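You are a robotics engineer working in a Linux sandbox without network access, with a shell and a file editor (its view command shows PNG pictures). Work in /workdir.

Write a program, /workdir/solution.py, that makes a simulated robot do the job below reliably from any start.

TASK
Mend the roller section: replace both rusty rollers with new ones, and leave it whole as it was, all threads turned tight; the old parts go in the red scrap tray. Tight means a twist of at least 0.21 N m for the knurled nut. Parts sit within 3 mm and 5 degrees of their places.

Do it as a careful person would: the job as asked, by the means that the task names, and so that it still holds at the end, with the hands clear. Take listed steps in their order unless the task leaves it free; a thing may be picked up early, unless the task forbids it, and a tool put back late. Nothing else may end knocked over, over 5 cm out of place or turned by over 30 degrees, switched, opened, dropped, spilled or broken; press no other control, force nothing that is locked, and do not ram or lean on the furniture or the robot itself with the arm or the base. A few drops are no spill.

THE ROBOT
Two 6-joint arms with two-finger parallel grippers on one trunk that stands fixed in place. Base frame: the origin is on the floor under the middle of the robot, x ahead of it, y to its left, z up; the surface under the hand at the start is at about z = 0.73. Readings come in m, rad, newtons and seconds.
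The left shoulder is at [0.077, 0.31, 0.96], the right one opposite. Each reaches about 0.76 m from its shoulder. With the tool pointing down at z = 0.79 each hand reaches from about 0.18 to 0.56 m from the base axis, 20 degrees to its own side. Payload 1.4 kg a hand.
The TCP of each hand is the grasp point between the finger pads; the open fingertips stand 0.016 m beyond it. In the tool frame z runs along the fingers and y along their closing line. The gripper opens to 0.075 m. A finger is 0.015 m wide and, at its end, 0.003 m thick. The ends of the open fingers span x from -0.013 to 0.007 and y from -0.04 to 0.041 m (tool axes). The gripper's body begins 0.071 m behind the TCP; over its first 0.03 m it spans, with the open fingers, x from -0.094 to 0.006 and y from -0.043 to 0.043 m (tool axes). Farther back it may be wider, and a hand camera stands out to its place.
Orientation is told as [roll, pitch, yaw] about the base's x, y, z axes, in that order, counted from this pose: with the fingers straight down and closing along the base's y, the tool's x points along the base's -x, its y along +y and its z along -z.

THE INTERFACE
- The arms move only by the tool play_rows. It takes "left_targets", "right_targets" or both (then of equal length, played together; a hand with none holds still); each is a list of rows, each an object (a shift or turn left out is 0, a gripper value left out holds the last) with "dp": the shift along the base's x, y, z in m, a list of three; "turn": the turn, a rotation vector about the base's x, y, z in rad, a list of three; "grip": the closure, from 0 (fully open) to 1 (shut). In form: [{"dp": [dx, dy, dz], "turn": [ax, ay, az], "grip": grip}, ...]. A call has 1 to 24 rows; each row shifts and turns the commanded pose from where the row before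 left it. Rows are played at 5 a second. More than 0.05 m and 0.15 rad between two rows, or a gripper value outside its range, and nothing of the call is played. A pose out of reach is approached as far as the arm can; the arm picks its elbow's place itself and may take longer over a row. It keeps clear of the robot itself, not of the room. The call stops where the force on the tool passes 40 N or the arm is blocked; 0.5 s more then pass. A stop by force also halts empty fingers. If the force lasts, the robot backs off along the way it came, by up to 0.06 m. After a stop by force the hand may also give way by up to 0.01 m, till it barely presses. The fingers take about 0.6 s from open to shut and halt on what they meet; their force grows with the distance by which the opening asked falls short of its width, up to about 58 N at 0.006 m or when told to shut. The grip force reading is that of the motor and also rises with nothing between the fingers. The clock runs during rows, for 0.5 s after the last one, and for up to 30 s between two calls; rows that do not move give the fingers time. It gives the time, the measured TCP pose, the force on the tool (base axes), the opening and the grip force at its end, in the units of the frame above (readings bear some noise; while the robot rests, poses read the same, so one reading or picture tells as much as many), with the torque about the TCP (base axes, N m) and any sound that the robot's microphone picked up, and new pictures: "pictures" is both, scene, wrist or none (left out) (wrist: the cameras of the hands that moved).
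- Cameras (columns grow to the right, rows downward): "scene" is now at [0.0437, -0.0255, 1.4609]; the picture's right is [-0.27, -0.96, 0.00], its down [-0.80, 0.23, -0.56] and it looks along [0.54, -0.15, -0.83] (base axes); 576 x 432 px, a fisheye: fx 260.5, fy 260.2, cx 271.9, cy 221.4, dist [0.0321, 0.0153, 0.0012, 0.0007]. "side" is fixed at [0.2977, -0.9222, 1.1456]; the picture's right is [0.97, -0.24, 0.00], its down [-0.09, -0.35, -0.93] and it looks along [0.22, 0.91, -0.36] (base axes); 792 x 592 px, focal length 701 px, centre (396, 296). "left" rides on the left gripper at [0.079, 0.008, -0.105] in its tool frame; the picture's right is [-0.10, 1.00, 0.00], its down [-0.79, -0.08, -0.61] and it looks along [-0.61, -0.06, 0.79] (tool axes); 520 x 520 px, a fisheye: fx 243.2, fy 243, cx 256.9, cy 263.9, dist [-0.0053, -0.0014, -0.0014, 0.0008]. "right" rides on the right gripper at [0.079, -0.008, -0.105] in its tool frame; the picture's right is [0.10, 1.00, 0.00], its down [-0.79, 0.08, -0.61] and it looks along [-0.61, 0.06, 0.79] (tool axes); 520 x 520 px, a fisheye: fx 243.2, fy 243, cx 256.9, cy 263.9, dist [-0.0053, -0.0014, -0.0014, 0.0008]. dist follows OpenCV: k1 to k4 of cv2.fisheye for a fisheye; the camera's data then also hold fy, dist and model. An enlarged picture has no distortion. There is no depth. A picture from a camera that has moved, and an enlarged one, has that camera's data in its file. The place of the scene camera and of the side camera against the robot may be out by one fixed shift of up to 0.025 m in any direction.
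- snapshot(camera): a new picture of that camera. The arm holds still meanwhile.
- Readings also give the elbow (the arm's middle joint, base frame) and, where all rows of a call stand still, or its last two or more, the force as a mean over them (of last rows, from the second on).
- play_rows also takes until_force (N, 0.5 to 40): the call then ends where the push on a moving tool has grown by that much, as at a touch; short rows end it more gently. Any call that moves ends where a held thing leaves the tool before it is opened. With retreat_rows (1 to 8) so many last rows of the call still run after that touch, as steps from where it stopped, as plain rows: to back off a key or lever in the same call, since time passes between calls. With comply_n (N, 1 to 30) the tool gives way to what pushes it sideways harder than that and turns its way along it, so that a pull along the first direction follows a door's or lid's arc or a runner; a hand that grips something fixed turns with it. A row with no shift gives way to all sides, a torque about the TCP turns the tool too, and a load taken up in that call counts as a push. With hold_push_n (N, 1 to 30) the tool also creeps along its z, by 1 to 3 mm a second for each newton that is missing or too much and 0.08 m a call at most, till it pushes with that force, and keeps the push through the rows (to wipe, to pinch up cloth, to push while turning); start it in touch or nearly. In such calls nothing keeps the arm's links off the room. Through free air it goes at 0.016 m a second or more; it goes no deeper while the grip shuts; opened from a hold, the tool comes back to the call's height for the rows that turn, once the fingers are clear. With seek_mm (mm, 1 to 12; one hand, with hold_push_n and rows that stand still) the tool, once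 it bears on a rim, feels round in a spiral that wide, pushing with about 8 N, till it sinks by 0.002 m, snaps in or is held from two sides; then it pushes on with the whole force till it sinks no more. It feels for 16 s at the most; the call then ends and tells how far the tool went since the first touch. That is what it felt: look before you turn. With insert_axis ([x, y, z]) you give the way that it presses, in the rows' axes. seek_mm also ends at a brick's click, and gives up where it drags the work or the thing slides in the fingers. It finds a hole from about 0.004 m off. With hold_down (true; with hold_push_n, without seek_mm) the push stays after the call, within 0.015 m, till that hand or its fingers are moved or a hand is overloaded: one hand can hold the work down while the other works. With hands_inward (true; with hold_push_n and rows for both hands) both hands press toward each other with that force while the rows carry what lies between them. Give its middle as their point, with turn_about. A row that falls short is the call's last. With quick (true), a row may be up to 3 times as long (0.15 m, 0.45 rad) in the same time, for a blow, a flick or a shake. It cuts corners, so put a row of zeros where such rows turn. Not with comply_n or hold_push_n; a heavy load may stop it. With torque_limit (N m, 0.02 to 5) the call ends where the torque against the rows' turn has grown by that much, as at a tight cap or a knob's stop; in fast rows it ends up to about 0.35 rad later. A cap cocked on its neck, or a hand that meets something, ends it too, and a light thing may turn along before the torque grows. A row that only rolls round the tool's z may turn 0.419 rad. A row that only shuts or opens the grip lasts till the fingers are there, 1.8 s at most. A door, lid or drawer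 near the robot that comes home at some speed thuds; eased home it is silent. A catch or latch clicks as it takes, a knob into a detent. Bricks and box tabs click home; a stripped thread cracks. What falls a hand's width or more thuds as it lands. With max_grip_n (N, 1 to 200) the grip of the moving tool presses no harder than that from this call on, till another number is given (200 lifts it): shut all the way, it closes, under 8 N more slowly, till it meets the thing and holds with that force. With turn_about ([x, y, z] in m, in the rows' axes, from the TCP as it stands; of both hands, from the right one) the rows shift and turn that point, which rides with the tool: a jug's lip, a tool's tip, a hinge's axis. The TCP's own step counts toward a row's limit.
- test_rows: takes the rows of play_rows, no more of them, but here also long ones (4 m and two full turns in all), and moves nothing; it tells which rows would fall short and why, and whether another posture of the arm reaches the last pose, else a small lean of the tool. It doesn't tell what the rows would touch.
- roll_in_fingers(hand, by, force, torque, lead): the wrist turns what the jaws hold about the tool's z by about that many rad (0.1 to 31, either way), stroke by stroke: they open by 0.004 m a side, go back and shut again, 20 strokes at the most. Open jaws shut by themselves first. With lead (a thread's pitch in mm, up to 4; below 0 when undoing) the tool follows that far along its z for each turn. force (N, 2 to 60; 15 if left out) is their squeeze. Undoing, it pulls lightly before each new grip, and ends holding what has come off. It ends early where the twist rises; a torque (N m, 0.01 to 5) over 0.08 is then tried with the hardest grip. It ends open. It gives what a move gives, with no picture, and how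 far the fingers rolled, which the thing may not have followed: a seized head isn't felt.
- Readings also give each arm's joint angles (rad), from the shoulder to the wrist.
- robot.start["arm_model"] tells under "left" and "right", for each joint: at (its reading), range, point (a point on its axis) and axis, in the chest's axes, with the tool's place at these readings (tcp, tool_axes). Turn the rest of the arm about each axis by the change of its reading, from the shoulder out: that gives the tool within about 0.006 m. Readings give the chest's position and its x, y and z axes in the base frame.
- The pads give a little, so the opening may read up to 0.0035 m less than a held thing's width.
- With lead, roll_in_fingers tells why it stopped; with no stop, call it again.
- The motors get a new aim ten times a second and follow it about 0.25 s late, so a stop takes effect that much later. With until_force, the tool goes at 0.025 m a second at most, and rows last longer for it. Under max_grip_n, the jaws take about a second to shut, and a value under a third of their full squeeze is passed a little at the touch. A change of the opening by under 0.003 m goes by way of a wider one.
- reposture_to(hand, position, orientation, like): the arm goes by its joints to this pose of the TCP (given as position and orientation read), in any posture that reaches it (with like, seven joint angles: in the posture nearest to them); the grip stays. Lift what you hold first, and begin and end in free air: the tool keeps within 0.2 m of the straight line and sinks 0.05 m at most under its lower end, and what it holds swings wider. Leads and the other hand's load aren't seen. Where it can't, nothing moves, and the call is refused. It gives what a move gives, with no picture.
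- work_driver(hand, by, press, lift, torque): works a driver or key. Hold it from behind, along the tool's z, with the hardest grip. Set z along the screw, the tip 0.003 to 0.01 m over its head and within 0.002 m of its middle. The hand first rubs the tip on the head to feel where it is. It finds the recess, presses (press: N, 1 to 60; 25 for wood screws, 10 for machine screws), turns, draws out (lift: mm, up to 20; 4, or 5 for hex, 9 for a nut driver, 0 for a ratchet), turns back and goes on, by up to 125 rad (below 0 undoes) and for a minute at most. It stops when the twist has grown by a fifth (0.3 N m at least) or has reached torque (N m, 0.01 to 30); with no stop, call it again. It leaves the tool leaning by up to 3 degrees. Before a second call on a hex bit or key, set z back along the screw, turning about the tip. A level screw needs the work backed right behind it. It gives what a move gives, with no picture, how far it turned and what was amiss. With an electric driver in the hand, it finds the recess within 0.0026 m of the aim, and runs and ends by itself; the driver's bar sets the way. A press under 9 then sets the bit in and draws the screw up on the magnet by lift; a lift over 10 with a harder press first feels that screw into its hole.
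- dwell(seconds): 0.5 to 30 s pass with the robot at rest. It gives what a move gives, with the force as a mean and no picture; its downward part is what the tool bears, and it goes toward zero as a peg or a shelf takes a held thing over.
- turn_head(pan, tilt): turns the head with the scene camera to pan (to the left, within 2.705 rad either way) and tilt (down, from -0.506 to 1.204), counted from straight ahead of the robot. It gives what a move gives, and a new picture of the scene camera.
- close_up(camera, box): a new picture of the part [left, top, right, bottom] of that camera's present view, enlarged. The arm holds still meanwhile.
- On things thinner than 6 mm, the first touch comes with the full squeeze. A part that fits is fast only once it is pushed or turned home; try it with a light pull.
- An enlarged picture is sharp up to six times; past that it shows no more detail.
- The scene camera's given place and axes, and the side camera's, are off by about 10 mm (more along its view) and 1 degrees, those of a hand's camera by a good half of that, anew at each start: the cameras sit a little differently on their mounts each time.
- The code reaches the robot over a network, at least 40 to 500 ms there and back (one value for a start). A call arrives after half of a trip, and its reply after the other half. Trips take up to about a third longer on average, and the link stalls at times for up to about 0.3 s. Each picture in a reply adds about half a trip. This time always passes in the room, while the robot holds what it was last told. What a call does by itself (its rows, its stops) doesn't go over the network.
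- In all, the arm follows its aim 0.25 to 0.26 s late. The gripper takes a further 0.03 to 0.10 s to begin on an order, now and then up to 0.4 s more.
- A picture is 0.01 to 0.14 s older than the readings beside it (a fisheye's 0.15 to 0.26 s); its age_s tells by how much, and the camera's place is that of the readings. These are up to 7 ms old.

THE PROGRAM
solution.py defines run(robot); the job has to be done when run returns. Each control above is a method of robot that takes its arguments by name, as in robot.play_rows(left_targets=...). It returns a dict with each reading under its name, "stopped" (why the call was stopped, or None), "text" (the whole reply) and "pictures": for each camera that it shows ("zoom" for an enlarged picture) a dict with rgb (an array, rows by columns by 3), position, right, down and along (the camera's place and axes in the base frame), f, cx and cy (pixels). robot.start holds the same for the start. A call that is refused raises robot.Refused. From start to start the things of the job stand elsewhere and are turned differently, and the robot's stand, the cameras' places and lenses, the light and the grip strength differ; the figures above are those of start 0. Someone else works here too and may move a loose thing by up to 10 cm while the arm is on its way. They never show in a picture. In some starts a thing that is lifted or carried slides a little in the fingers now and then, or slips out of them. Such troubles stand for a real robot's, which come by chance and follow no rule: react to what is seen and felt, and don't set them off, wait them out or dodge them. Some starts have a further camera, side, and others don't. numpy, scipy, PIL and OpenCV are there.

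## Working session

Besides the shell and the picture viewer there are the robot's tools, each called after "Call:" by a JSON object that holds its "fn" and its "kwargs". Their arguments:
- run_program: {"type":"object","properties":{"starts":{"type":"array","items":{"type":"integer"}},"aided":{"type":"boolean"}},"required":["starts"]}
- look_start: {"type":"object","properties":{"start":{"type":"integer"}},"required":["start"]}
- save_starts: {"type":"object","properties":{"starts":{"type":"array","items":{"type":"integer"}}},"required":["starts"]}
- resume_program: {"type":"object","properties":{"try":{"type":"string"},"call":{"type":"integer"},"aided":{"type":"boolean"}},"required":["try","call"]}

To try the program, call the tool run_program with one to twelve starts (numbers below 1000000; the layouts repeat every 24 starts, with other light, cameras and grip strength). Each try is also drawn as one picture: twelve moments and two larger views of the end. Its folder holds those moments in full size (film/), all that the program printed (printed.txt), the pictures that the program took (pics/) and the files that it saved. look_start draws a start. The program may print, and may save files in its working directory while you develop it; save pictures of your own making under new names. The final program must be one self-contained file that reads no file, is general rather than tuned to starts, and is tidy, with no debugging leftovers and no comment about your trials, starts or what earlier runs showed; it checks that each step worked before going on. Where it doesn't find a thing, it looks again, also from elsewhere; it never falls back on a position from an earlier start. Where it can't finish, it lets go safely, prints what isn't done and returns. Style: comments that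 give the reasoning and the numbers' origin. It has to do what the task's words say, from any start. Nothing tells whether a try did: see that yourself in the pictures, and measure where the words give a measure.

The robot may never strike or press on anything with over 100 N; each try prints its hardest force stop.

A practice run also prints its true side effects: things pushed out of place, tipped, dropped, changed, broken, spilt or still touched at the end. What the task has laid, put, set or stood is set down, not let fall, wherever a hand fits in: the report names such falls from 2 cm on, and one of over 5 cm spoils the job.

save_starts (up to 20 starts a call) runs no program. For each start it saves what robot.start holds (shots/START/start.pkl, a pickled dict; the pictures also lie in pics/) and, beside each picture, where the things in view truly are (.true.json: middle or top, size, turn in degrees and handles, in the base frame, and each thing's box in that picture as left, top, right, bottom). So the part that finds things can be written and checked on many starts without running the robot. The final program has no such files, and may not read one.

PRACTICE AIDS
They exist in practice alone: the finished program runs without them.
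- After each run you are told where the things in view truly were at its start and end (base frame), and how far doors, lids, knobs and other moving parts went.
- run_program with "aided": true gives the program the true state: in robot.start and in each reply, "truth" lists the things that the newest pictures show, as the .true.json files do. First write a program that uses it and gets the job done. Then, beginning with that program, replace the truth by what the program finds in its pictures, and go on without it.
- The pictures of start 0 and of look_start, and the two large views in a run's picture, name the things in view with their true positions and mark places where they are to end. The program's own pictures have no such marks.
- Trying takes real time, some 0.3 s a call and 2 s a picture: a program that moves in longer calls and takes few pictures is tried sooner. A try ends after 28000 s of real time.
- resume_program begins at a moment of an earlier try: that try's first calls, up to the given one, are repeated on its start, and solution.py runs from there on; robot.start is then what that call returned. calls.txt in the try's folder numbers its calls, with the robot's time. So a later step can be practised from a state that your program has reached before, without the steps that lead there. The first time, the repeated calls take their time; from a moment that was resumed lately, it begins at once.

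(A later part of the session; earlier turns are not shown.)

```bash
cd /workdir; cat src/p00_head.py src/p15_parts.py src/p17_grip.py src/p55_nut.py
```

```text
"""Mends the roller section: nuts off, guide bars off, the rusty rollers into the scrap tray, new ones in, bars back,
nuts tight.

The arms are soft and their readings are millimetres and degrees off, so the section's fixed frame serves as the
yardstick: each picture from a hand is matched to models of the parts, which corrects both the arm's calibration and
the parts' places. The last millimetre is found by touch. Lengths are in m, angles in rad unless said otherwise.
"""


# Sizes in m, measured in enlarged pictures of the hand cameras. The section's own axes are u along the rollers
# and away from the robot, v along the bars and z up from the table. A bar or roller lies along its own x.
TABLE_Z = 0.73
RAIL_U = 0.093
RAIL_TOP = 0.05
SLOT_V = (-0.105, -0.035, 0.035, 0.105)
AXLE_Z = 0.044
PIN_V = 0.145
PIN_TOP = 0.06
STUD_TOP = 0.08
BAR_HEIGHT = 0.018
KNOB_Z = 0.014
ROLLER_SEATS = [pose((0, v, AXLE_Z)) for v in SLOT_V]
BAR_SEATS = [pose((u, 0, RAIL_TOP + BAR_HEIGHT / 2), rot(Z * np.pi / 2)) for u in (-RAIL_U, RAIL_U)]
NUT_SEATS = [pose((u, 0, RAIL_TOP + BAR_HEIGHT + KNOB_Z)) for u in (-RAIL_U, RAIL_U)]


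def frame_solids():
    """The rails' tops shine, while their upright faces mirror the table and show no edge against it."""
    solids = [box((-0.085, 0.085), (side * 0.1215, side * 0.16), (0, 0.004), STEEL) for side in (-1, 1)]
    cuts = [-0.16] + [v + side * 0.007 for v in SLOT_V for side in (-1, 1)] + [0.16]
    for u in (-RAIL_U, RAIL_U):
        us = u - 0.008, u + 0.008
        solids.append(box(us, (-0.16, 0.16), (0, RAIL_TOP - 0.0003), MIRROR, False))
        solids += [box(us, vs, (RAIL_TOP - 0.0003, RAIL_TOP), STEEL) for vs in zip(cuts[::2], cuts[1::2])]
        solids.append(Drum((u, 0, RAIL_TOP), (u, 0, STUD_TOP), 0.004, MIRROR, False))
        solids += [Drum((u, v, RAIL_TOP), (u, v, PIN_TOP), 0.003, MIRROR, False) for v in (-PIN_V, PIN_V)]
    return solids


def bar_solids():
    top = BAR_HEIGHT / 2
    return [box((-0.16, 0.16), (-0.008, 0.008), (-top, top), YELLOW)] + [
        Drum((x, 0, top - 0.001), (x, 0, top + 0.0001), radius, HOLE)
        for x, radius in ((-PIN_V, 0.0033), (0, 0.005), (PIN_V, 0.0033))]


BAR_ON_SIDE = [box((-0.16, 0.16), (-BAR_HEIGHT / 2, BAR_HEIGHT / 2), (-0.008, 0.008), YELLOW)]


def nut_solids():
    """The nut's origin is the middle of its knob; a brass collar lies under that."""
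    return [Drum(-0.007 * Z, 0.007 * Z, 0.015, DARK), Drum(0.007 * Z, 0.0071 * Z, 0.015, SHEEN, False),
            Drum(-KNOB_Z * Z, -0.007 * Z, 0.0075, MIRROR, False)]


def roller_solids(rusty):
    return [Drum(-0.078 * X, 0.078 * X, 0.02, RUST if rusty else STEEL),
            Drum(-0.0825 * X, 0.0825 * X, 0.0195, DARK if rusty else BLUE), Drum(-0.1 * X, 0.1 * X, 0.005, STEEL)]


def tray_solids():
    walls = [box((side * 0.119, side * 0.123), (-0.078, 0.078), (0, 0.045), RED) for side in (-1, 1)]
    walls += [box((-0.123, 0.123), (side * 0.074, side * 0.078), (0, 0.045), RED) for side in (-1, 1)]
    return walls + [box((-0.123, 0.123), (-0.078, 0.078), (0, 0.003), RED, False)]


def cradle_solids():
    return [box((-0.07, 0.07), (-0.075, 0.075), (0, 0.018), DARK)]


def leaflet_solids():
    """An A3 sheet on a stand that leans back by 27 degrees; its origin is the middle of its front edge."""
    return [Block([(x, y, z) for x, z in ((0, 0), (0.135, 0.265), (0.19, 0)) for y in (-0.21, 0.21)], MIRROR, False)]


# A finger is a wedge with these cross sections in the tool frame: z, its two bounds in x, and its thickness.
FINGER = np.array([(0.016, -0.008, 0.0047, 0.0031), (-0.0135, -0.0293, 0.0063, 0.0071),
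                   (-0.05, -0.0525, 0.0073, 0.0211)])
FULL_OPENING = 0.075
FULL_SQUEEZE = 200
ROOM = Body([box((-1, 2), (-2, 2), (TABLE_Z - 0.1, TABLE_Z), TABLE, False),
             box((-0.1, 0.17), (-0.45, 0.45), (0.8, 0.91), DARK, False)], np.eye(4))


def hand_solids(width):
    solids = [box((-0.096, 0.008), (-0.045 - width / 4, 0.045 + width / 4), (-0.2, -0.064), HAND, False)]
    for side in (-1, 1):
        solids.append(box((-0.06, 0.008), (side * width / 2, side * (width / 2 + 0.025)), (-0.064, -0.0502), HAND, False))
        for pair in zip(FINGER, FINGER[1:]):
            solids.append(Block([(x, side * (width / 2 + y), z) for z, x0, x1, thick in pair
                                 for x in (x0, x1) for y in (0.0004, thick)], HAND))
    return solids


def hand_balls(width):
    """Balls that fill the fingers, the gripper's body, the wrist and the camera on its stalk. A finger counts as
    the whole wedge from its tip to its carriage, whose far corner is at x = -0.092, z = -0.068."""
    balls = []
    for z in (0.0145, 0.009, 0.002, -0.006, -0.015, -0.026, -0.038, -0.05, -0.062):
        x0, x1, r = -0.0085 + 0.99 * (z - 0.016), 0.005 - 0.03 * (z - 0.016), 0.00155 - 0.135 * (z - 0.016)
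        balls += [(x, side * (width / 2 + r), z, r) for side in (-1, 1) for x in np.linspace(x0 + r, x1 - r, 4)]
    balls += [(x, y, -0.086, 0.017) for x in np.linspace(-0.079, -0.009, 3) for y in np.linspace(-0.036, 0.036, 3)]
    balls += [(-0.044, 0, z, 0.045) for z in (-0.12, -0.17, -0.23)]
    balls += [(0.083, 0, -0.111, 0.021), (0.055, 0, -0.118, 0.012), (0.025, 0, -0.122, 0.012)]
    return np.array(balls)


def hold(pitch, reach, offset=0.0, yaw=0.0):
    """The tool in a thing's axes. The fingertips pass the thing's x axis by `reach` at `offset` from its middle,
    and the tool leans along that axis by `pitch` (degrees)."""
    # The pad's middle lies 3 mm beside the tool's axis.
    return pose(offset * X, tool_axes(*np.radians([yaw, pitch]))) @ pose((0.003, 0, reach - FINGER[0, 0]))


class Grip:
    """How a sort of thing is held: its `holds` and the turns that leave it `alike`, each with a cost, its `size`
    between the fingers and their `opening` around it, its weight (N), the `lift` that takes it clear of its
    seat, how far it may `slide` in the hand (m, degrees; tool axes), and balls that fill it. On the way into its
    seat it has to pass `ledges`: each has a height over the seat, meets the thing at some distance from its
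    middle, leaves it some play (m along, m across, rad about the vertical), and may have a taper that centres it
    under some push (N)."""

    def __init__(self, solids, holds, alike, size, opening, weight, lift, slide, balls, ledges):
        poses, costs = (np.array(column) for column in zip(*holds))
        clear = clearance(poses, hand_balls(opening), [Body(solids, np.eye(4))]) > 0.004
        self.holds, self.costs = poses[clear], costs[clear]
        self.alike, self.alike_costs = (np.array(column) for column in zip(*alike))
        self.size, self.opening, self.weight, self.lift, self.slide = size, opening, weight, lift, slide
        self.widths, self.balls, self.ledges = (size + 0.007, opening), np.array(balls), ledges
        self.span = np.max(self.balls[:, 0] + self.balls[:, 3])

    def fits(self, width):
        """Whether shut fingers at this width hold such a thing; the pads give, so it reads up to 3.5 mm too thin."""
        return -0.0045 < width - self.size < 0.004


# An upright hold in the middle is the surest; a leaning one, or one off the middle, only adds reach.
NUT_GRIP = Grip(nut_solids(), [(hold(lean, 0.007), (lean / 30) ** 2) for lean in (0, 10, 20, 28, 35, 42, 47)],
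                [(turned(Z * a), 0) for a in np.radians(np.arange(0, 360, 15))],
                0.03, 0.052, 0.4, 0.016, ((0.003, 0, 0.002), (0, 3, 0)), [(0, 0, 0, 0.016)],
                [(0.0045, 0, (0.0011, 0.0011, 1), 0)])
# A bar lies flat between the pads, so a hand that leans across it rolls it, and then it binds on its stud and pins.
BAR_GRIP = Grip(bar_solids(),
                [(hold(pitch, reach - abs(pitch) / 8000, offset, yaw),
                  (pitch / 30) ** 2 + (offset / 0.028) ** 2 + (0.005 - reach) / 0.004)
                 for pitch in (-28, -20, -12, 0, 12, 24, 32, 38, 44, 50) for reach in (0.002, 0.005)
                 for offset in (-0.07, 0, 0.07) for yaw in (0, 180)],
                [(turned(X * np.radians(roll)), 1.2 * abs(roll)) for roll in np.r_[-3.75:4:2.5, -25:26:2.5]],
                0.016, 0.036, 2.5, 0.042, ((0.006, 0, 0.003), (1, 4, 0)),
                [(x, 0, 0, 0.01) for x in np.linspace(-0.15, 0.15, 21)],
                [(STUD_TOP - RAIL_TOP, 0, (0.0014, 0.0014, 1), 5)])
ROLLER_GRIP = Grip(roller_solids(False),
                   [(hold(pitch, reach, offset), (pitch / 35) ** 2 + (offset / 0.04) ** 2 + (0.011 - reach) / 0.008)
                    for pitch in (-25, -12, 0, 15, 30, 40, 48) for reach in (0.0065, 0.011)
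                    for offset in np.linspace(-0.066, 0.066, 7)],
                   [(turned(X * a) @ turned(Z * b), 0) for a in np.radians(np.arange(-36, 37, 12)) for b in (0, np.pi)],
                   0.04, 0.052, 3.6, 0.045, ((0.008, 0, 0.004), (0, 5, 0)),
                   [(x, 0, 0, 0.02) for x in np.linspace(-0.066, 0.066, 9)] + [(x, 0, 0, 0.006) for x in (-0.094, 0.094)],
                   [(0.025, 0.084, (0.0023, 0.01, 1), 0), (0.011, RAIL_U, (1, 0.003, 0.03), 0)])


# The studs are M8 with the standard pitch; a nut is free once it has risen by 7.5 mm.
THREAD_PITCH = 0.00125
THREAD_TURNS = 6
# The twist grows by about 0.9 N m for each radian past the seat. The joints' friction adds up to 0.15 N m to its
# reading, so this reading leaves a good margin over the 0.21 N m asked for.
TIGHT_READING = 0.37


class Wrench:
    """Turns a nut about its stud, stroke by stroke, within a window of headings."""

    def __init__(self, arm, nut, grasp, window):
        self.arm, self.nut, self.grasp = arm, nut, grasp
        self.first, self.last = window
        self.middle = np.mean(window)
        self.centre, self.turns = nut.home[:3, 3].copy(), 0.0
        self.gauge()

    def gauge(self):
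        """Takes the number of turns that the nut is off its seat from its height."""
        self.turns = np.clip((self.nut.T[2, 3] - self.nut.home[2, 3]) / THREAD_PITCH, 0, THREAD_TURNS)

    def nut_at(self, angle, turns):
        return pose(self.centre + np.clip(turns, 0, THREAD_TURNS) * THREAD_PITCH * Z, rot(Z * angle))

    @property
    def angle(self):
        return self.middle + wrap(heading((self.arm.tool @ inv(self.grasp))[:3, 0]) - self.middle)

    def arc(self, end, pitched, sink=0.0):
        """Postures from here to a heading, which follow the thread if `pitched`. A leaning hand swings the whole
        arm, so it takes smaller steps."""
        start, step = self.angle, 0.36 / (1 + 2 * np.arccos(-self.grasp[2, 2]))
        poses = np.array([self.nut_at(a, self.turns + pitched * (a - start) / (2 * np.pi)) @ self.grasp
                          for a in np.linspace(start, end, 2 + int(abs(end - start) / step))])
        poses[1:, 2, 3] -= sink
        return [self.arm.cal.angles(T) for T in poses]

    def swing(self, end):
        """Opens the fingers and takes them around the knob to a heading. The knob is 14 mm high and a pad 13 mm
        wide, so they must end up within 4 mm of their place."""
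        postures = self.arc(end, False)
        self.arm.follow(postures[:1] * 2 + postures, 1, NUT_GRIP.opening, free=False, quick=True)
        self.arm.settle(self.nut_at(end, self.turns) @ self.grasp, 0.004, 0.0)

    def stroke(self, end, sink=0.0):
        """Grips the knob and turns the hand to a heading. A nut that is tight slips in the fingers."""
        start, postures = self.angle, self.arc(end, True, sink)
        wait = 3 if self.arm.width > NUT_GRIP.size + 0.003 else 0
        self.arm.follow([self.arm.posture] * wait + postures[1:], 2, 0.0, free=False, quick=True)
        self.turns += (self.angle - start) / (2 * np.pi)
        self.nut.T = self.nut_at(0, self.turns)
        if not NUT_GRIP.fits(self.arm.width):
            raise Setback("the fingers lost the nut")

    def comes_off(self):
        """A light pull: the soft arm gives 5 to 25 N if the nut stays. If it comes, the hand now carries it."""
        arm = self.arm
        arm.rest()
        before = arm.tool
        for T in (raised(before, 0.022), before):
            arm.glide(T, 0.04, free=False, rest=1)
            arm.rest()
            if arm.tool[2, 3] - before[2, 3] > 0.006:
                self.nut.T, self.nut.seated = arm.tool @ inv(self.grasp), False
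                arm.carry(self.nut)
                return True
        return False

    def undo(self):
        """Unscrews the nut. Near the thread's end the fingers open only after a pull has shown that it holds, and
        the strokes end in the middle of the window, where the arm is the least outstretched."""
        loose = THREAD_TURNS - 0.5
        while self.turns < 2 * THREAD_TURNS:
            self.swing(self.first)
            self.stroke(self.last if self.turns + (self.last - self.first) / (2 * np.pi) < loose else self.middle)
            if self.turns > loose and self.comes_off():
                return
        raise Setback("the nut does not come off")

    def twist(self):
        return self.arm.reply[self.arm.name + "_torque"][2]

    def do_up(self):
        """Runs the nut down, pressing a little at first so that it catches the thread. Its last turn goes in small
        steps, since fingers that turn on around a tight knob soon roll off it."""
        while self.turns > -2:
            if self.turns > 1.1:
                self.stroke(max(self.first, self.angle - 2 * np.pi * (self.turns - 1)),
                            sink=0.004 * (self.turns > THREAD_TURNS - 1.2))
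            while self.turns <= 1.1 and self.angle > self.first + 0.1:
                self.stroke(max(self.first, self.angle - 0.2))
                if self.twist() > TIGHT_READING:
                    self.arm.rest()
                    if self.twist() > TIGHT_READING:
                        return
            self.swing(self.last)
        raise Setback("the nut does not get tight")
```

```bash
cd /workdir; cat src/p40_arm.py
```

```text
class Calibration:
    """Where a hand and its camera truly are, given the motors' angles: a Kalman filter over the joints' offsets,
    their sag under gravity and their slack, the camera's seat on its mount, the arm's place against the work,
    and a small rest that holds only near the last posture seen."""

    OFFSET, SAG, SLACK, MOUNT, BASE, REST = (slice(6 * i, 6 * i + 6) for i in range(6))
    REST_SIZE = np.r_[[0.001] * 3, [0.002] * 3]

    def __init__(self, chain, mount):
        self.chain, self.mount = chain, mount
        self.x = np.zeros(36)
        self.x[self.SLACK] = (0.0025, 0.0005, 0.0005, 0.001, 0.002, 0.0015)
        # Doubts in m and rad, sized so that the hand may be some millimetres and degrees off, as it is said to be.
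        self.P = np.diag(np.r_[0.02, 0.02, 0.02, 0.03, 0.03, 0.03,
                               0, 0.002, 0.002, 0.008, 0.008, 0,
                               0.001, 0.0005, 0.0005, 0.001, 0.001, 0.001,
                               0.007, 0.005, 0.007, 0.006, 0.006, 0.008,
                               0.013, 0.013, 0.002, 0.003, 0.003, 0.013, self.REST_SIZE] ** 2)
        self.seen_at = chain.at
        self.load = 0.0

    def gravity(self, q):
        """Rough joint torques (N m) from the weights of the links and the load; only their run matters."""
        T, J, points = self.chain.forward(q)
        places = np.array([points[0], points[1:3].mean(0), points[2:4].mean(0), points[4], points[5],
                           apply(T, (-0.044, 0, -0.1))])
        weights = np.array([0, 14, 10, 4.5, 4, 7])[:, None]
        moment = np.cumsum((weights * places)[::-1], 0)[::-1] - np.cumsum(weights[::-1], 0)[::-1] * points
        return (np.cross(moment, -Z) * J[3:].T).sum(1) - self.load * J[2]

    def fading(self, q):
        return np.exp(-np.linalg.norm(q - self.seen_at) / 0.8)

    def joint_error(self, q, side):
        return self.x[self.OFFSET] + self.x[self.SAG] * self.gravity(q) - self.x[self.SLACK] * side

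    def base(self):
        return moved(np.eye(4), self.x[self.BASE], self.chain.base)

    def tool(self, q, side=0):
        """`side` tells for each joint which way (-1 to 1) its motor has taken up the slack."""
        T = self.base() @ self.chain.forward(q + self.joint_error(q, side))[0]
        return moved(T, self.x[self.REST] * self.fading(q))

    def postures(self, poses):
        """Motor angles for many true poses at once, good to some mrad."""
        return self.chain.backward(inv(self.base()) @ poses) - self.joint_error(self.seen_at, 0)

    def angles(self, T):
        """The motor angles, with the slack centred, that put the tool at the true pose T."""
        asked = T
        for _ in range(2):
            asked = T @ inv(self.tool(self.postures(asked[None])[0])) @ asked
        return self.postures(asked[None])[0]

    def camera_seat(self):
        return moved(self.mount, self.x[self.MOUNT])

    def slopes(self, q, side):
        """How the camera's twist about its own centre depends on the filter's state."""
        T = self.tool(q, side)
        eye = apply(T, self.camera_seat()[:3, 3])

        def carried(pivot):
            A = np.eye(6)
            A[:3, 3:] = np.cross(np.eye(3), eye - pivot).T
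            return A

        J = carried(T[:3, 3]) @ self.chain.forward(q)[1]
        return np.hstack([J, J * self.gravity(q), -J * side, np.kron(np.eye(2), T[:3, :3]),
                          carried(self.chain.base), carried(T[:3, 3])])

    def arrive(self, q):
        keep = np.ones(36)
        keep[self.REST] = self.fading(q)
        self.x, self.P = self.x * keep, self.P * np.outer(keep, keep)
        self.P[self.REST, self.REST] += np.diag(self.REST_SIZE ** 2) * (1.05 - keep[-1] ** 2)
        self.seen_at = q

    def doubt(self, q, side):
        H = self.slopes(q, side)
        return H @ self.P @ H.T

    def update(self, H, error, noise):
        gain = self.P @ H.T @ np.linalg.inv(H @ self.P @ H.T + noise)
        self.x = self.x + gain @ error
        self.P = self.P - gain @ H @ self.P
        self.P = (self.P + self.P.T) / 2


class Setback(Exception):
    """A step went wrong in a way that a new try may mend."""


def miss(A, B, span):
    """How far apart two poses put points that lie up to `span` from their origin."""
    twist = between(A, B)
    return np.hypot(np.linalg.norm(twist[:3]), span * np.linalg.norm(twist[3:]))


def eased(path):
    """The way through these postures, with rows added where the heavy joints would start or stop so sharply that
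    they overshoot and stick there. Their step may change by 0.012 rad from row to row."""
    steps = np.repeat(np.abs(np.diff(path, axis=0) * (1, 1, 0.5, 0, 0, 0)).max(1), 4)
    gone = np.cumsum(steps / 4) - steps / 8
    speed = np.sqrt(np.min(np.r_[0, steps, 0] ** 2 + 0.024 * np.abs(gone[:, None] - np.r_[0, gone, steps.sum() / 4]), 1))
    time = np.r_[0, np.cumsum(np.maximum(1, steps / (speed + 1e-9)) / 4)]
    marks = np.interp(np.linspace(0, time[-1], 1 + round(time[-1]))[1:], time, np.arange(len(time)) / 4)
    return list(np.column_stack([np.interp(marks, np.arange(len(path)), joint) for joint in np.transpose(path)]))


class Arm:
    """One arm, moved in true poses. Each joint follows its aim only once that leads by a dead band, and its link
    follows the motor only once the slack is taken up; both are added to the aim in the direction of travel."""

    # For each joint: a step too small to count as travel (rad), how much later than the big joints it follows (s),
    # and its stiffness (N m per rad), taken from the lag under a known load.
    STILL = np.array([0.001, 0.002, 0.002, 0.003, 0.003, 0.003])
    LATE = np.array([0, 0, 0, 0.12, 0.12, 0.12])
    STIFFNESS = np.array([80, 80, 80, 10, 10, 10])
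    # Dead bands toward smaller and toward larger angles, fitted to the lag in free air: rad without load, and rad
    # for each N m that the joint bears.
    BAND = np.array([[-7, -4.3, -11, -8, -11.5, -11.5], [6.7, 8.6, 9, 6, 11.5, 11.5]]) / 1000
    BAND_GROWTH = np.array([[0, -2.6, -0.4, -3.2, -16, 0], [0, 1.33, 0.4, 3.1, 16, 0]]) / 1000

    def __init__(self, robot, name):
        self.robot, self.name = robot, name
        start = robot.start
        self.chain = Chain(start["arm_model"][name], pose(start["chest position"], np.transpose(start["chest axes"])))
        self.q, self.side = self.chain.at, np.zeros(6)
        self.held, self.grasp, self.aim, self.shunned = None, None, None, []
        self.squeeze = FULL_SQUEEZE
        self.read(start)
        self.cal = Calibration(self.chain, inv(self.chain.forward(self.q)[0]) @ View(start["pictures"][name]).T)
        self.sent = self.chain.forward(self.q)[0]
        self.lead = self.BAND.copy()

    def read(self, reply):
        self.reply = reply
        axes = Rotation.from_euler("xyz", reply[self.name + "_orientation"]).as_matrix() @ DOWN
        angles = np.array(reply[self.name + "_joint angles"])[self.chain.used]
        # The pose is read to more digits than the angles, so it is used to refine them.
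        near, J, _ = self.chain.forward(angles)
        JW = J.T * np.array([1, 1, 1, 0.04, 0.04, 0.04])
        off = between(near, pose(reply[self.name + "_position"], axes))
        self.arrive(angles + np.linalg.solve(JW @ J + 0.001 * np.eye(6), JW @ off), self.q, self.side)
        self.width = reply[self.name + "_grip_width"]

    def arrive(self, q, start, side):
        """The motors are at q, where they went straight from `start` with their slack taken up to `side`."""
        self.q, self.side = q, np.clip(side + (q - start) / 0.003, -1, 1)
        if self.held:
            self.held.T = self.tool @ self.grasp

    @property
    def tool(self):
        return self.cal.tool(self.q, self.side)

    @property
    def posture(self):
        """Where the links are, as motor angles with the slack centred; an aim there keeps the arm as it is."""
        return self.q - np.abs(self.cal.x[Calibration.SLACK]) * self.side

    def body(self):
        return Body(hand_solids(self.width), self.tool)

    def carry(self, thing):
        """From now on this thing, or none, moves with the hand."""
        self.held = thing
        self.grasp = None if thing is None else inv(self.tool) @ thing.T
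        self.cal.load = 0.0 if thing is None else thing.kind.grip.weight

    def play(self, aims, width, quick):
        """Sends joint aims, one for each row, as steps of the tool's pose. The robot takes rows to four decimals,
        so it is the rounded steps that are added up to know its commanded pose."""
        if self.sent is None:
            self.resume()
        rows, longest = [], np.array([0.049, 0.148]) * (3 if quick else 1)
        for aim in aims:
            T = self.chain.forward(aim)[0]
            parts = 1 + int((np.linalg.norm(between(self.sent, T).reshape(2, 3), axis=1) / longest).max())
            for left in range(parts, 0, -1):
                step = (between(self.sent, T) / left).round(4)
                self.sent = moved(self.sent, step)
                rows.append({"dp": step[:3].tolist(), "turn": step[3:].tolist()})
                if width is not None:
                    rows[-1]["grip"] = float(1 - width / FULL_OPENING)
        # The arm stops between calls, so a long way is cut early rather than near its end.
        for end in range(len(rows), 0, -24)[::-1]:
            targets = {self.name + "_targets": rows[max(0, end - 24):end]}
            self.read(self.robot.play_rows(**targets, quick=quick, max_grip_n=self.squeeze))
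            if self.reply["stopped"] or any("out of reach" in key for key in self.reply):
                self.sent = None
                raise Setback(self.reply["stopped"] or f"the {self.name} arm fell short")

    def resume(self):
        """After rows were cut short, sets the commanded pose anew to where the arm is."""
        self.rest()
        q = np.clip(self.q + self.sag(self.q), *self.chain.limits)
        T, like = self.chain.forward(q)[0], np.zeros(7)
        like[self.chain.used] = q
        position, angles = T[:3, 3].round(4), Rotation.from_matrix(T[:3, :3] @ DOWN).as_euler("xyz").round(4)
        self.read(self.robot.reposture_to(hand=self.name, position=position.tolist(), orientation=angles.tolist(),
                                          like=like.tolist()))
        self.sent = pose(position, Rotation.from_euler("xyz", angles).as_matrix() @ DOWN)

    def rest(self):
        """Waits for steady readings; they swing for a moment when the hand strains against something fixed."""
        for _ in range(4):
            before = self.tool
            self.read(self.robot.dwell(seconds=0.5))
            if miss(before, self.tool, 0.03) < 0.001:
                break

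    def sag(self, q, push=0.0):
        """What the aims need to bear the load, less a downward push (N) that the tool is to give."""
        return (self.cal.load - push) * self.chain.forward(q)[1][2] / self.STIFFNESS

    def follow(self, postures, rest=3, width=None, free=True, push=0.0, quick=False):
        """Drags the links through postures, one for each row, and rests for some rows. In free air, how far the
        joints that moved to the last then trail their aims corrects their dead bands."""
        slack = np.abs(self.cal.x[Calibration.SLACK])
        aims, way = [], np.zeros(6)
        start, turned_at, side = self.q, self.q, self.side
        mark = before = self.posture
        postures = eased([before] + postures)
        for q in postures + postures[-1:] * rest:
            moving = np.abs(q - mark) > self.STILL
            turns = moving & (np.sign(q - mark) == -way)
            turned_at, side = np.where(turns, mark + slack * way, turned_at), np.where(turns, way, side)
            way, mark = np.where(moving, np.sign(q - mark), way), np.where(moving, q, mark)
            low, high = self.lead + self.BAND_GROWTH * np.abs(self.cal.gravity(q))
            lead = (low + high) / 2 + way * (high - low) / 2
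            aim = q + self.sag(q, push) + lead + way * slack + self.LATE * (q - before) / 0.2
            aims.append(np.clip(aim, *self.chain.limits))
            before = q
        self.play(aims, width, quick)
        self.arrive(self.q, turned_at, side)
        if free and rest > 2:
            off = aims[-1] - self.q - self.sag(self.q) - lead
            slid = (np.abs(postures[-1] - ([start] + postures)[-4:][0]) > 0.008) & (way != 0)
            self.lead[(way > 0).astype(int), np.arange(6)] += 0.3 * slid * np.clip(off, -0.01, 0.01)

    def line(self, A, B, speed):
        """Postures on the straight way from pose A to pose B, one for each row of 0.2 s."""
        twist = between(A, B)
        count = 1 + int(max(np.linalg.norm(twist[:3]) / (0.2 * speed), np.linalg.norm(twist[3:]) / 0.1))
        return [self.cal.angles(moved(A, twist * (i + 1) / count)) for i in range(count)]

    def glide(self, T, speed, **options):
        self.follow(self.line(self.tool, T, speed), **options)

    def run_up(self, q):
        """A short way down to posture q on which every joint moves enough to slide evenly instead of jumping."""
        J = self.chain.forward(q)[1]
        back = np.linalg.solve(J.T @ J + 1e-4 * np.eye(6), J.T @ np.r_[0, 0, 0.008, 0, 0, 0])
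        back[[0, 4, 5]] = 1e-6 * np.array([1, -np.sign(J[:3, 0] @ J[:3, 4]), 1])
        back = np.sign(back) * np.clip(np.abs(back), (0.009, 0.02, 0.02, 0.02, 0.02, 0.02), 0.05)
        return [q + share * back for share in (1, 1, 1, 2 / 3, 1 / 3, 0)]

    def settle(self, T, within, span, tries=3):
        """Comes down to T again and again until the tool is there."""
        for _ in range(tries):
            if miss(self.tool, T, span) < within:
                break
            self.follow(self.run_up(self.cal.angles(T)))

    def set_width(self, width, rest=2):
        """Moves the fingers while the aim is drawn back to where the arm is, so that nothing springs or presses."""
        self.follow([self.posture], rest, width, free=False)

    def press(self, squeeze):
        """Shuts the fingers with at most this force (N); with a limit they take a second longer."""
        self.squeeze = squeeze
        self.set_width(0.0, 2 if squeeze == FULL_SQUEEZE else 9)

    def look(self):
        """A picture from this hand, placed where the camera is believed to be."""
        view = View(self.robot.snapshot(camera=self.name)["pictures"][self.name])
        self.place(view)
        return view

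    def place(self, view):
        view.T = self.tool @ self.cal.camera_seat()
        if self.held:
            self.held.T = self.tool @ self.grasp

    def learn_mount(self, view):
        """The fingers show where the camera sits against them; False if they were not found."""
        view.T = self.cal.camera_seat()
        tips = np.array([0, 0, 0.005])
        motion, share, _ = fit(view, [Body(hand_solids(self.width), np.eye(4))], [], view.T[:3, 3], spread(0.006, 0.3))
        if share > 0.6:
            H = np.zeros((3, 36))
            H[:, Calibration.MOUNT] = np.hstack([np.eye(3), np.cross(np.eye(3), tips - view.T[:3, 3]).T])
            self.cal.update(H, apply(inv(motion), tips) - tips, np.diag([0.0005, 0.0003, 0.0005]) ** 2)
        self.place(view)
        return share > 0.6

    def learn_pose(self, view, known, others):
        """Corrects the calibration by the edges of bodies whose places are known; False if they were not found."""
        cal = self.cal
        cal.arrive(self.q)
        self.place(view)
        loose = 4 * cal.doubt(self.q, self.side) + spread(0.0015, 0.4) ** 2
        motion, share, information = fit(view, known, [self.body(), *others], view.T[:3, 3], np.linalg.cholesky(loose))
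        if share < 0.4:
            return False
        # The fit's own prior is taken out again, lest the filter count it as something seen.
        noise = np.linalg.inv(information + np.linalg.inv(spread(0.03, 10) ** 2))
        error = noise @ (information + np.linalg.inv(loose)) @ between(view.T, inv(motion) @ view.T)
        cal.update(cal.slopes(self.q, self.side), error, noise + spread(0.0001, 0.03) ** 2)
        self.place(view)
        return True
```

```bash
cd /workdir; cat src/p58_bench.py; cat dev/mk.sh; ls dev
```

```text
class GiveUp(Exception):
    """A step can't be done."""


class Bench:
    """What is known of the things on the table, and the looking that keeps it true."""

    # The square of the table that the arms can reach.
    MIDDLE, HALF = np.array([0.45, 0.08]), 0.7

    def __init__(self, robot):
        self.robot = robot
        self.arms = [Arm(robot, name) for name in ("right", "left")]
        self.out = list(self.arms)
        self.fixtures, self.things, self.spares, self.reserved = [ROOM], [], [], {}
        self.frame, self.mat = None, None
        self.scene_fix = np.eye(4)
        self.setbacks = 0

    def bodies(self, *without):
        return [b for b in self.fixtures + [t for t in self.things if not t.lost] if b not in without]

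    def all_of(self, kind):
        return [t for t in self.things if t.kind is kind]

    def varied(self, choices):
        """The choices in an order that changes with each setback, so that a new try looks from elsewhere."""
        return np.roll(choices, -self.setbacks)

    def travel(self, arm, q, width=None):
        run_up = arm.run_up(q)
        arm.follow(route(arm, run_up[0], max(arm.width, width or 0), self.bodies(arm.held)) + run_up[1:], width=width)

    def stow(self, arm):
        """Swings an arm out to its own side, where it is clear of the other one and of the scene camera's view."""
        if arm in self.out:
            yaw = np.sign(arm.chain.base[1]) * np.radians(75)
            place = arm.chain.base + rot(Z * yaw) @ (0.33, 0, 0.08)
            self.travel(arm, arm.cal.angles(pose(place, tool_axes(yaw, 0.26))))
            self.out.remove(arm)

    def go(self, arm, T, width=None):
        """Takes a tool to a pose over the table; only one arm is there at a time."""
        for other in self.arms:
            if other is not arm:
                self.stow(other)
        self.out = [arm]
        self.travel(arm, arm.cal.angles(T), width)

    def enlarged(self, whole, points):
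        pixels = whole.project(points)
        corners = np.clip([pixels.min(0), pixels.max(0)], 0, np.array(whole.rgb.shape[1::-1]) - 1).astype(int)
        view = View(self.robot.close_up(camera="scene", box=corners.ravel().tolist())["pictures"]["zoom"])
        view.T = self.scene_fix @ view.T
        return view

    def scene(self):
        """The whole table from the head, and enlarged views of its right, middle and left."""
        for arm in self.arms:
            self.stow(arm)
        whole = View(self.robot.turn_head(pan=float(self.varied((0.1, -0.1, 0.3))[0]), tilt=1.0)["pictures"]["scene"])
        whole.T = self.scene_fix @ whole.T
        return [whole] + [self.enlarged(whole, [(x, y, TABLE_Z) for x in (0.15, 0.45, 0.8) for y in ys])
                          for ys in ((-0.65, -0.15), (-0.25, 0.3), (0.2, 0.8))]

    def find_section(self, views):
        """Finds the section by its yellow bars. That it stands level on the table also corrects the scene camera."""
        score, F = TopView(views, TABLE_Z + 0.06, self.MIDDLE, self.HALF).matches(FRAME_PATTERN, HALF_TURN, 1)[0]
        F[2, 3] = TABLE_Z
        if F[:2, 0] @ F[:2, 3] < 0:
            F = F @ turned(Z * np.pi)
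        view = self.enlarged(views[0], apply(F, [(u, v, 0.03) for u in (-0.16, 0.16) for v in (-0.22, 0.22)]))
        fixed = [Body(frame_solids(), F)] + [Thing(BAR, F @ seat, True) for seat in BAR_SEATS]
        motion, share, _ = fit(view, fixed, [], F[:3, 3], spread((0.012, 0.012, 0.015), (1, 1, 2)))
        F = motion @ F
        rust = [colour_share(view, Thing(OLD_ROLLER, F @ seat), []) for seat in ROLLER_SEATS]
        if score < 0.35 or share < 0.4 or sorted(rust)[2] < 0.3:
            raise Setback("the roller section was not found")
        parts = [Thing(OLD_ROLLER if r >= sorted(rust)[2] else NEW_ROLLER, F @ seat, True)
                 for r, seat in zip(rust, ROLLER_SEATS)]
        parts += [Thing(kind, F @ seat, True) for kind, seats in ((BAR, BAR_SEATS), (NUT, NUT_SEATS)) for seat in seats]
        frame = Body(frame_solids(), F)
        motion = fit(view, [frame, *parts], [], F[:3, 3], spread(0.005, 1), np.zeros(6))[0]
        F = motion @ F
        level = moved(np.eye(4), np.r_[0, 0, 0, np.cross(F[:3, 2], Z)], view.T[:3, 3])
        level = raised(level, TABLE_Z - apply(level, F[:3, 3])[2])
        for body in (frame, *parts):
            body.home = body.T = level @ motion @ body.T
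        for each in views:
            each.T = level @ each.T
        self.scene_fix, self.frame = level @ self.scene_fix, frame
        self.fixtures, self.things = [ROOM, frame], parts

    def survey(self):
        views = self.scene()
        self.find_section(views)
        self.mat = Mat(views, self.MIDDLE, self.HALF, self.frame.T[:3, 3])
        # The leaflet stands behind the section and faces the robot; it is only an obstacle.
        top = TopView(views, TABLE_Z, apply(self.frame.T, (0.18, 0, 0)), 0.4, self.bodies(ROOM))
        score, T = top.matches(LEAFLET_PATTERN, heading(self.frame.T[:3, 0]) + np.radians(np.arange(-24, 25, 3)), 1)[0]
        if score > 0.3:
            self.fixtures.append(Body(leaflet_solids(), T))
        loose = [Thing(kind, self.frame.T, lost=True) for kind in (TRAY, CRADLE, NEW_ROLLER, NEW_ROLLER)]
        self.things += loose
        self.spares = loose[2:]
        # Spares cover a part of their cradle and are raised by it, so these get a second look.
        for thing in loose + loose[1:]:
            self.spot(thing, views, self.MIDDLE, self.HALF)
        self.mat.survey(self.bodies(ROOM))

    def others(self, thing):
        """What may hide a thing in a picture."""
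        return self.bodies(thing, ROOM) + [arm.body() for arm in self.out]

    def empty_seats(self, thing):
        """The places in the section that such a thing fits and that no other one fills."""
        seats = {NUT_GRIP: NUT_SEATS, BAR_GRIP: BAR_SEATS, ROLLER_GRIP: ROLLER_SEATS}.get(thing.kind.grip, [])
        taken = [t.T[:3, 3] for t in self.things if t.kind.grip is thing.kind.grip and t is not thing and not t.lost]
        return [T for T in (self.frame.T @ seat for seat in seats)
                if all(np.linalg.norm(place - T[:3, 3]) > 0.02 for place in taken)]

    def beneath(self, thing):
        """What a thing may lie in; a nut would not show in the black cradle."""
        return [t for t in self.things if t.kind.bed and t is not thing and not t.lost
                and (t.kind, thing.kind) != (CRADLE, NUT)]

    def hunt(self, thing, views, centre, half):
        beneath = self.beneath(thing)
        known = [body for body in self.others(thing) if body not in beneath]
        T, share = hunt(views, thing.kind, known, beneath, centre, half, self.mat)
        # A thing that looks the same both ways round has most likely turned the lesser way.
        return (T @ turned(Z * np.pi) if T is not None and T[:3, 0] @ thing.T[:3, 0] < 0 else T), share

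    def spot(self, thing, views, centre, half):
        """Hunts for a thing in these views; True if it was found."""
        T = self.hunt(thing, views, centre, half)[0]
        if T is not None:
            thing.T, thing.lost = T, False
        return T is not None

    def seated_sighting(self, view, thing):
        """A part's pose and share of edges if the view shows it in one of its seats, or above that on the stud or
        the pins; else None and 0. A bar's edges look much alike from the front, so it has to fit clearly better
        on the pins than on the rail to count as caught there."""
        ways = {NUT: [(0.003, ON_STUD, 0)], BAR: [(0, ON_RAIL, 0.12), (PIN_TOP - RAIL_TOP, None, 0)]}
        best = None, 0.0
        for seat in self.empty_seats(thing):
            for height, doubt, favour in ways.get(thing.kind, [(0, None, 0)]):
                T, share = refine(view, Thing(thing.kind, raised(seat, height)), self.others(thing), doubt)
                near = np.all(np.abs(T[:3, 3] - seat[:3, 3]) < (0.004, 0.004, 0.013))
                if near and share + favour > max(best[1], 0.6):
                    best = T, share + favour
        return best

    def spot_seated(self, thing, view):
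        T = self.seated_sighting(view, thing)[0]
        if T is not None:
            thing.T, thing.lost, thing.seated = T, False, thing.kind is NUT
        return T is not None

    def look(self, arm, mount=False):
        """A picture from a hand. The section, where it shows, corrects the arm's calibration."""
        view = arm.look()
        if mount and not arm.learn_mount(view):
            raise Setback("the fingers were not seen")
        section = [self.frame] + [t for t in self.things if t.seated]
        view.placed = arm.learn_pose(view, section, self.bodies(ROOM, *section))
        return view

    def look_at(self, point, swing, arm=None, mount=False):
        arm = arm or self.nearest_arm(point)
        T = vantage(arm, point, swing, self.bodies())
        if T is None:
            raise Setback("there is no place to look from")
        self.go(arm, T, FULL_OPENING)
        return self.look(arm, mount)

    def calibrate(self, arm):
        """Views of the section from three sides tell the arm's errors apart, and may show what it hid before."""
        arm.cal = Calibration(arm.chain, arm.cal.mount)
        for i, swing in enumerate(self.varied((0.0, 0.9, -0.9))):
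            view = self.look_at(self.frame.T[:3, 3], swing, arm, i == 0)
            if not view.placed:
                raise Setback(f"the {arm.name} hand's camera did not find the section")
            for thing in self.things:
                if thing.lost and thing.kind is not CRADLE and i > 0:
                    self.spot(thing, [view], self.frame.T[:3, 3], 0.35)

    def nearest_arm(self, point):
        return min(self.arms, key=lambda arm: np.linalg.norm(point - arm.chain.base))

    def sighting(self, view, thing):
        """A thing's pose in a hand's view, or None, and the share of its edges found there. A loose thing may
        have been moved by a hand's width."""
        T, share = refine(view, thing, self.others(thing), ON_STUD if thing.seated and thing.kind is NUT else None)
        best = T if share else None, share
        if thing.kind is BAR and not thing.seated and np.linalg.norm(thing.T[:3, 3] - thing.home[:3, 3]) < 0.03:
            best = max(best, self.seated_sighting(view, thing), key=lambda option: option[1])
        if best[1] < 0.7 and not thing.seated:
            other = self.hunt(thing, [view], thing.T[:3, 3], 0.28)
            if other[0] is not None and other[1] >= 1.1 * best[1]:
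                best = other
        return best

    def locate(self, view, thing):
        T = self.sighting(view, thing)[0]
        if T is None:
            thing.lost, thing.seated = True, False
            raise Setback(f"the {thing.kind.name} is not where it was")
        thing.T = T

    def changes(self, view, point, but):
        """Whether the view shows that one of the loose things around a point has been moved, which is noted.
        Things that are half hidden or seen at under 25 degrees are too easily mistaken, and are left as they are."""
        changed = False
        for thing in self.things:
            sight = thing.T[:3, 3] - view.T[:3, 3]
            if thing is but or thing.seated or thing.lost or np.linalg.norm(thing.T[:3, 3] - point) > 0.25:
                continue
            if unit(sight)[2] < -0.42 and len(showing(view, thing, self.others(thing))) > 120:
                T, share = self.sighting(view, thing)
                # A fit is the less exact the farther off the thing is, and the cradle's edges are faint.
                doubt = 0.004 + 0.05 * np.linalg.norm(sight) + 0.005 * (thing.kind is CRADLE)
                if share > 0.65 and apart(T, thing) > doubt and np.linalg.norm(T[:3, 3] - thing.T[:3, 3]) < 0.14:
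                    thing.T, changed = T, True
        return changed

    def search(self, thing):
        """Looks for a thing if it is lost: around its last place, from the head, then all over the mat."""
        def found_near(point, swing):
            view = self.look_at(point, swing)
            return self.spot_seated(thing, view) or self.spot(thing, [view], point, 0.35)

        if not thing.lost or any(found_near(thing.T[:3, 3], swing) for swing in self.varied((0.0, 0.8, -0.8))):
            return
        if self.spot(thing, self.scene(), self.MIDDLE, self.HALF):
            return
        places = [apply(self.frame.T, (u, v, 0)) for v in (-0.4, -0.15, 0.15, 0.4) for u in (-0.15, 0.1)]
        if not any(found_near(place, 0.0) for place in places):
            raise GiveUp(f"a {thing.kind.name} could not be found")

    def check_grasp(self, arm):
        """Measures how the held thing sits in the fingers, and returns the view. The fingers keep it centred and
        square between them; it has slid only if a wider search fits clearly better than its last place does."""
        thing, view = arm.held, self.look(arm)
        tool, others = arm.tool, self.others(thing)
        thing.T = squared(thing.T, tool[:3, 1])
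        thing.T = pose(-tool[:3, 1] * apply(inv(tool), thing.T[:3, 3])[1]) @ thing.T
        best = np.eye(4), 0.0
        for scale, first, margin in ((0.5, np.zeros(6), 0), (1, None, 0.06), (2.5, None, 0.12)):
            root = scale * spread(*thing.kind.grip.slide, tool) + spread(0.0006, 0.4, tool)
            root[:3] += np.cross(root[3:].T, thing.T[:3, 3] - tool[:3, 3]).T
            motion, share, _ = fit(view, [thing], others, thing.T[:3, 3], root, first)
            if share - margin > best[1]:
                best = motion, share - margin
            if best[1] > 0.8:
                break
        if best[1] < 0.35:
            raise Setback(f"the {thing.kind.name} does not show in the fingers as it should")
        thing.T = best[0] @ thing.T
        arm.carry(thing)
        return view
#!/bin/bash
# mk.sh 'json cfg' [extra files] : dev build ; mk.sh final : clean build
cd /workdir; parts=$(for p in p10_geom p20_fit p15_parts p17_grip p25_find p30_kin p40_arm p50_plan p55_nut p58_bench p60_job; do echo src/$p.py; done)
if [ "$1" = final ]; then cat src/p00_head.py $parts > solution.py; else echo "${1:-{\}}" > dev/cfg.json; shift; cat $parts dev/x_pick.py dev/x_tail.py "$@" | sed -e 's/^            if height < top - margin:$/            DAB(arm, thing, aim, drift, landed, height, ledge)\n&/' > solution.py; fi
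python3 -c "compile(open('solution.py').read(),'s','exec')"; date
b.sh
band.npy
barseat.pkl
cfg.json
dw.py
e10.py
e11.py
e12.py
e13.py
e4.py
e5.py
e6.py
e7.py
e8.py
e9.py
ed.py
f.sh
g.sh
jumps.py
looks
mk.sh
mock.py
o.sh
replay.py
s.sh
src_023
src_027
src_028
src_029
src_032
t_band.py
t_barseat.py
t_calls.py
t_data.py
t_err.py
t_filter.py
t_fit.py
t_grasp.py
t_hunt.py
t_hunt2.py
t_lead.py
t_loc.py
t_map.py
t_mat.py
t_nutcol.py
t_pose.py
t_survey.py
t_swing.py
x_log.py
x_pick.py
x_tail.py
```

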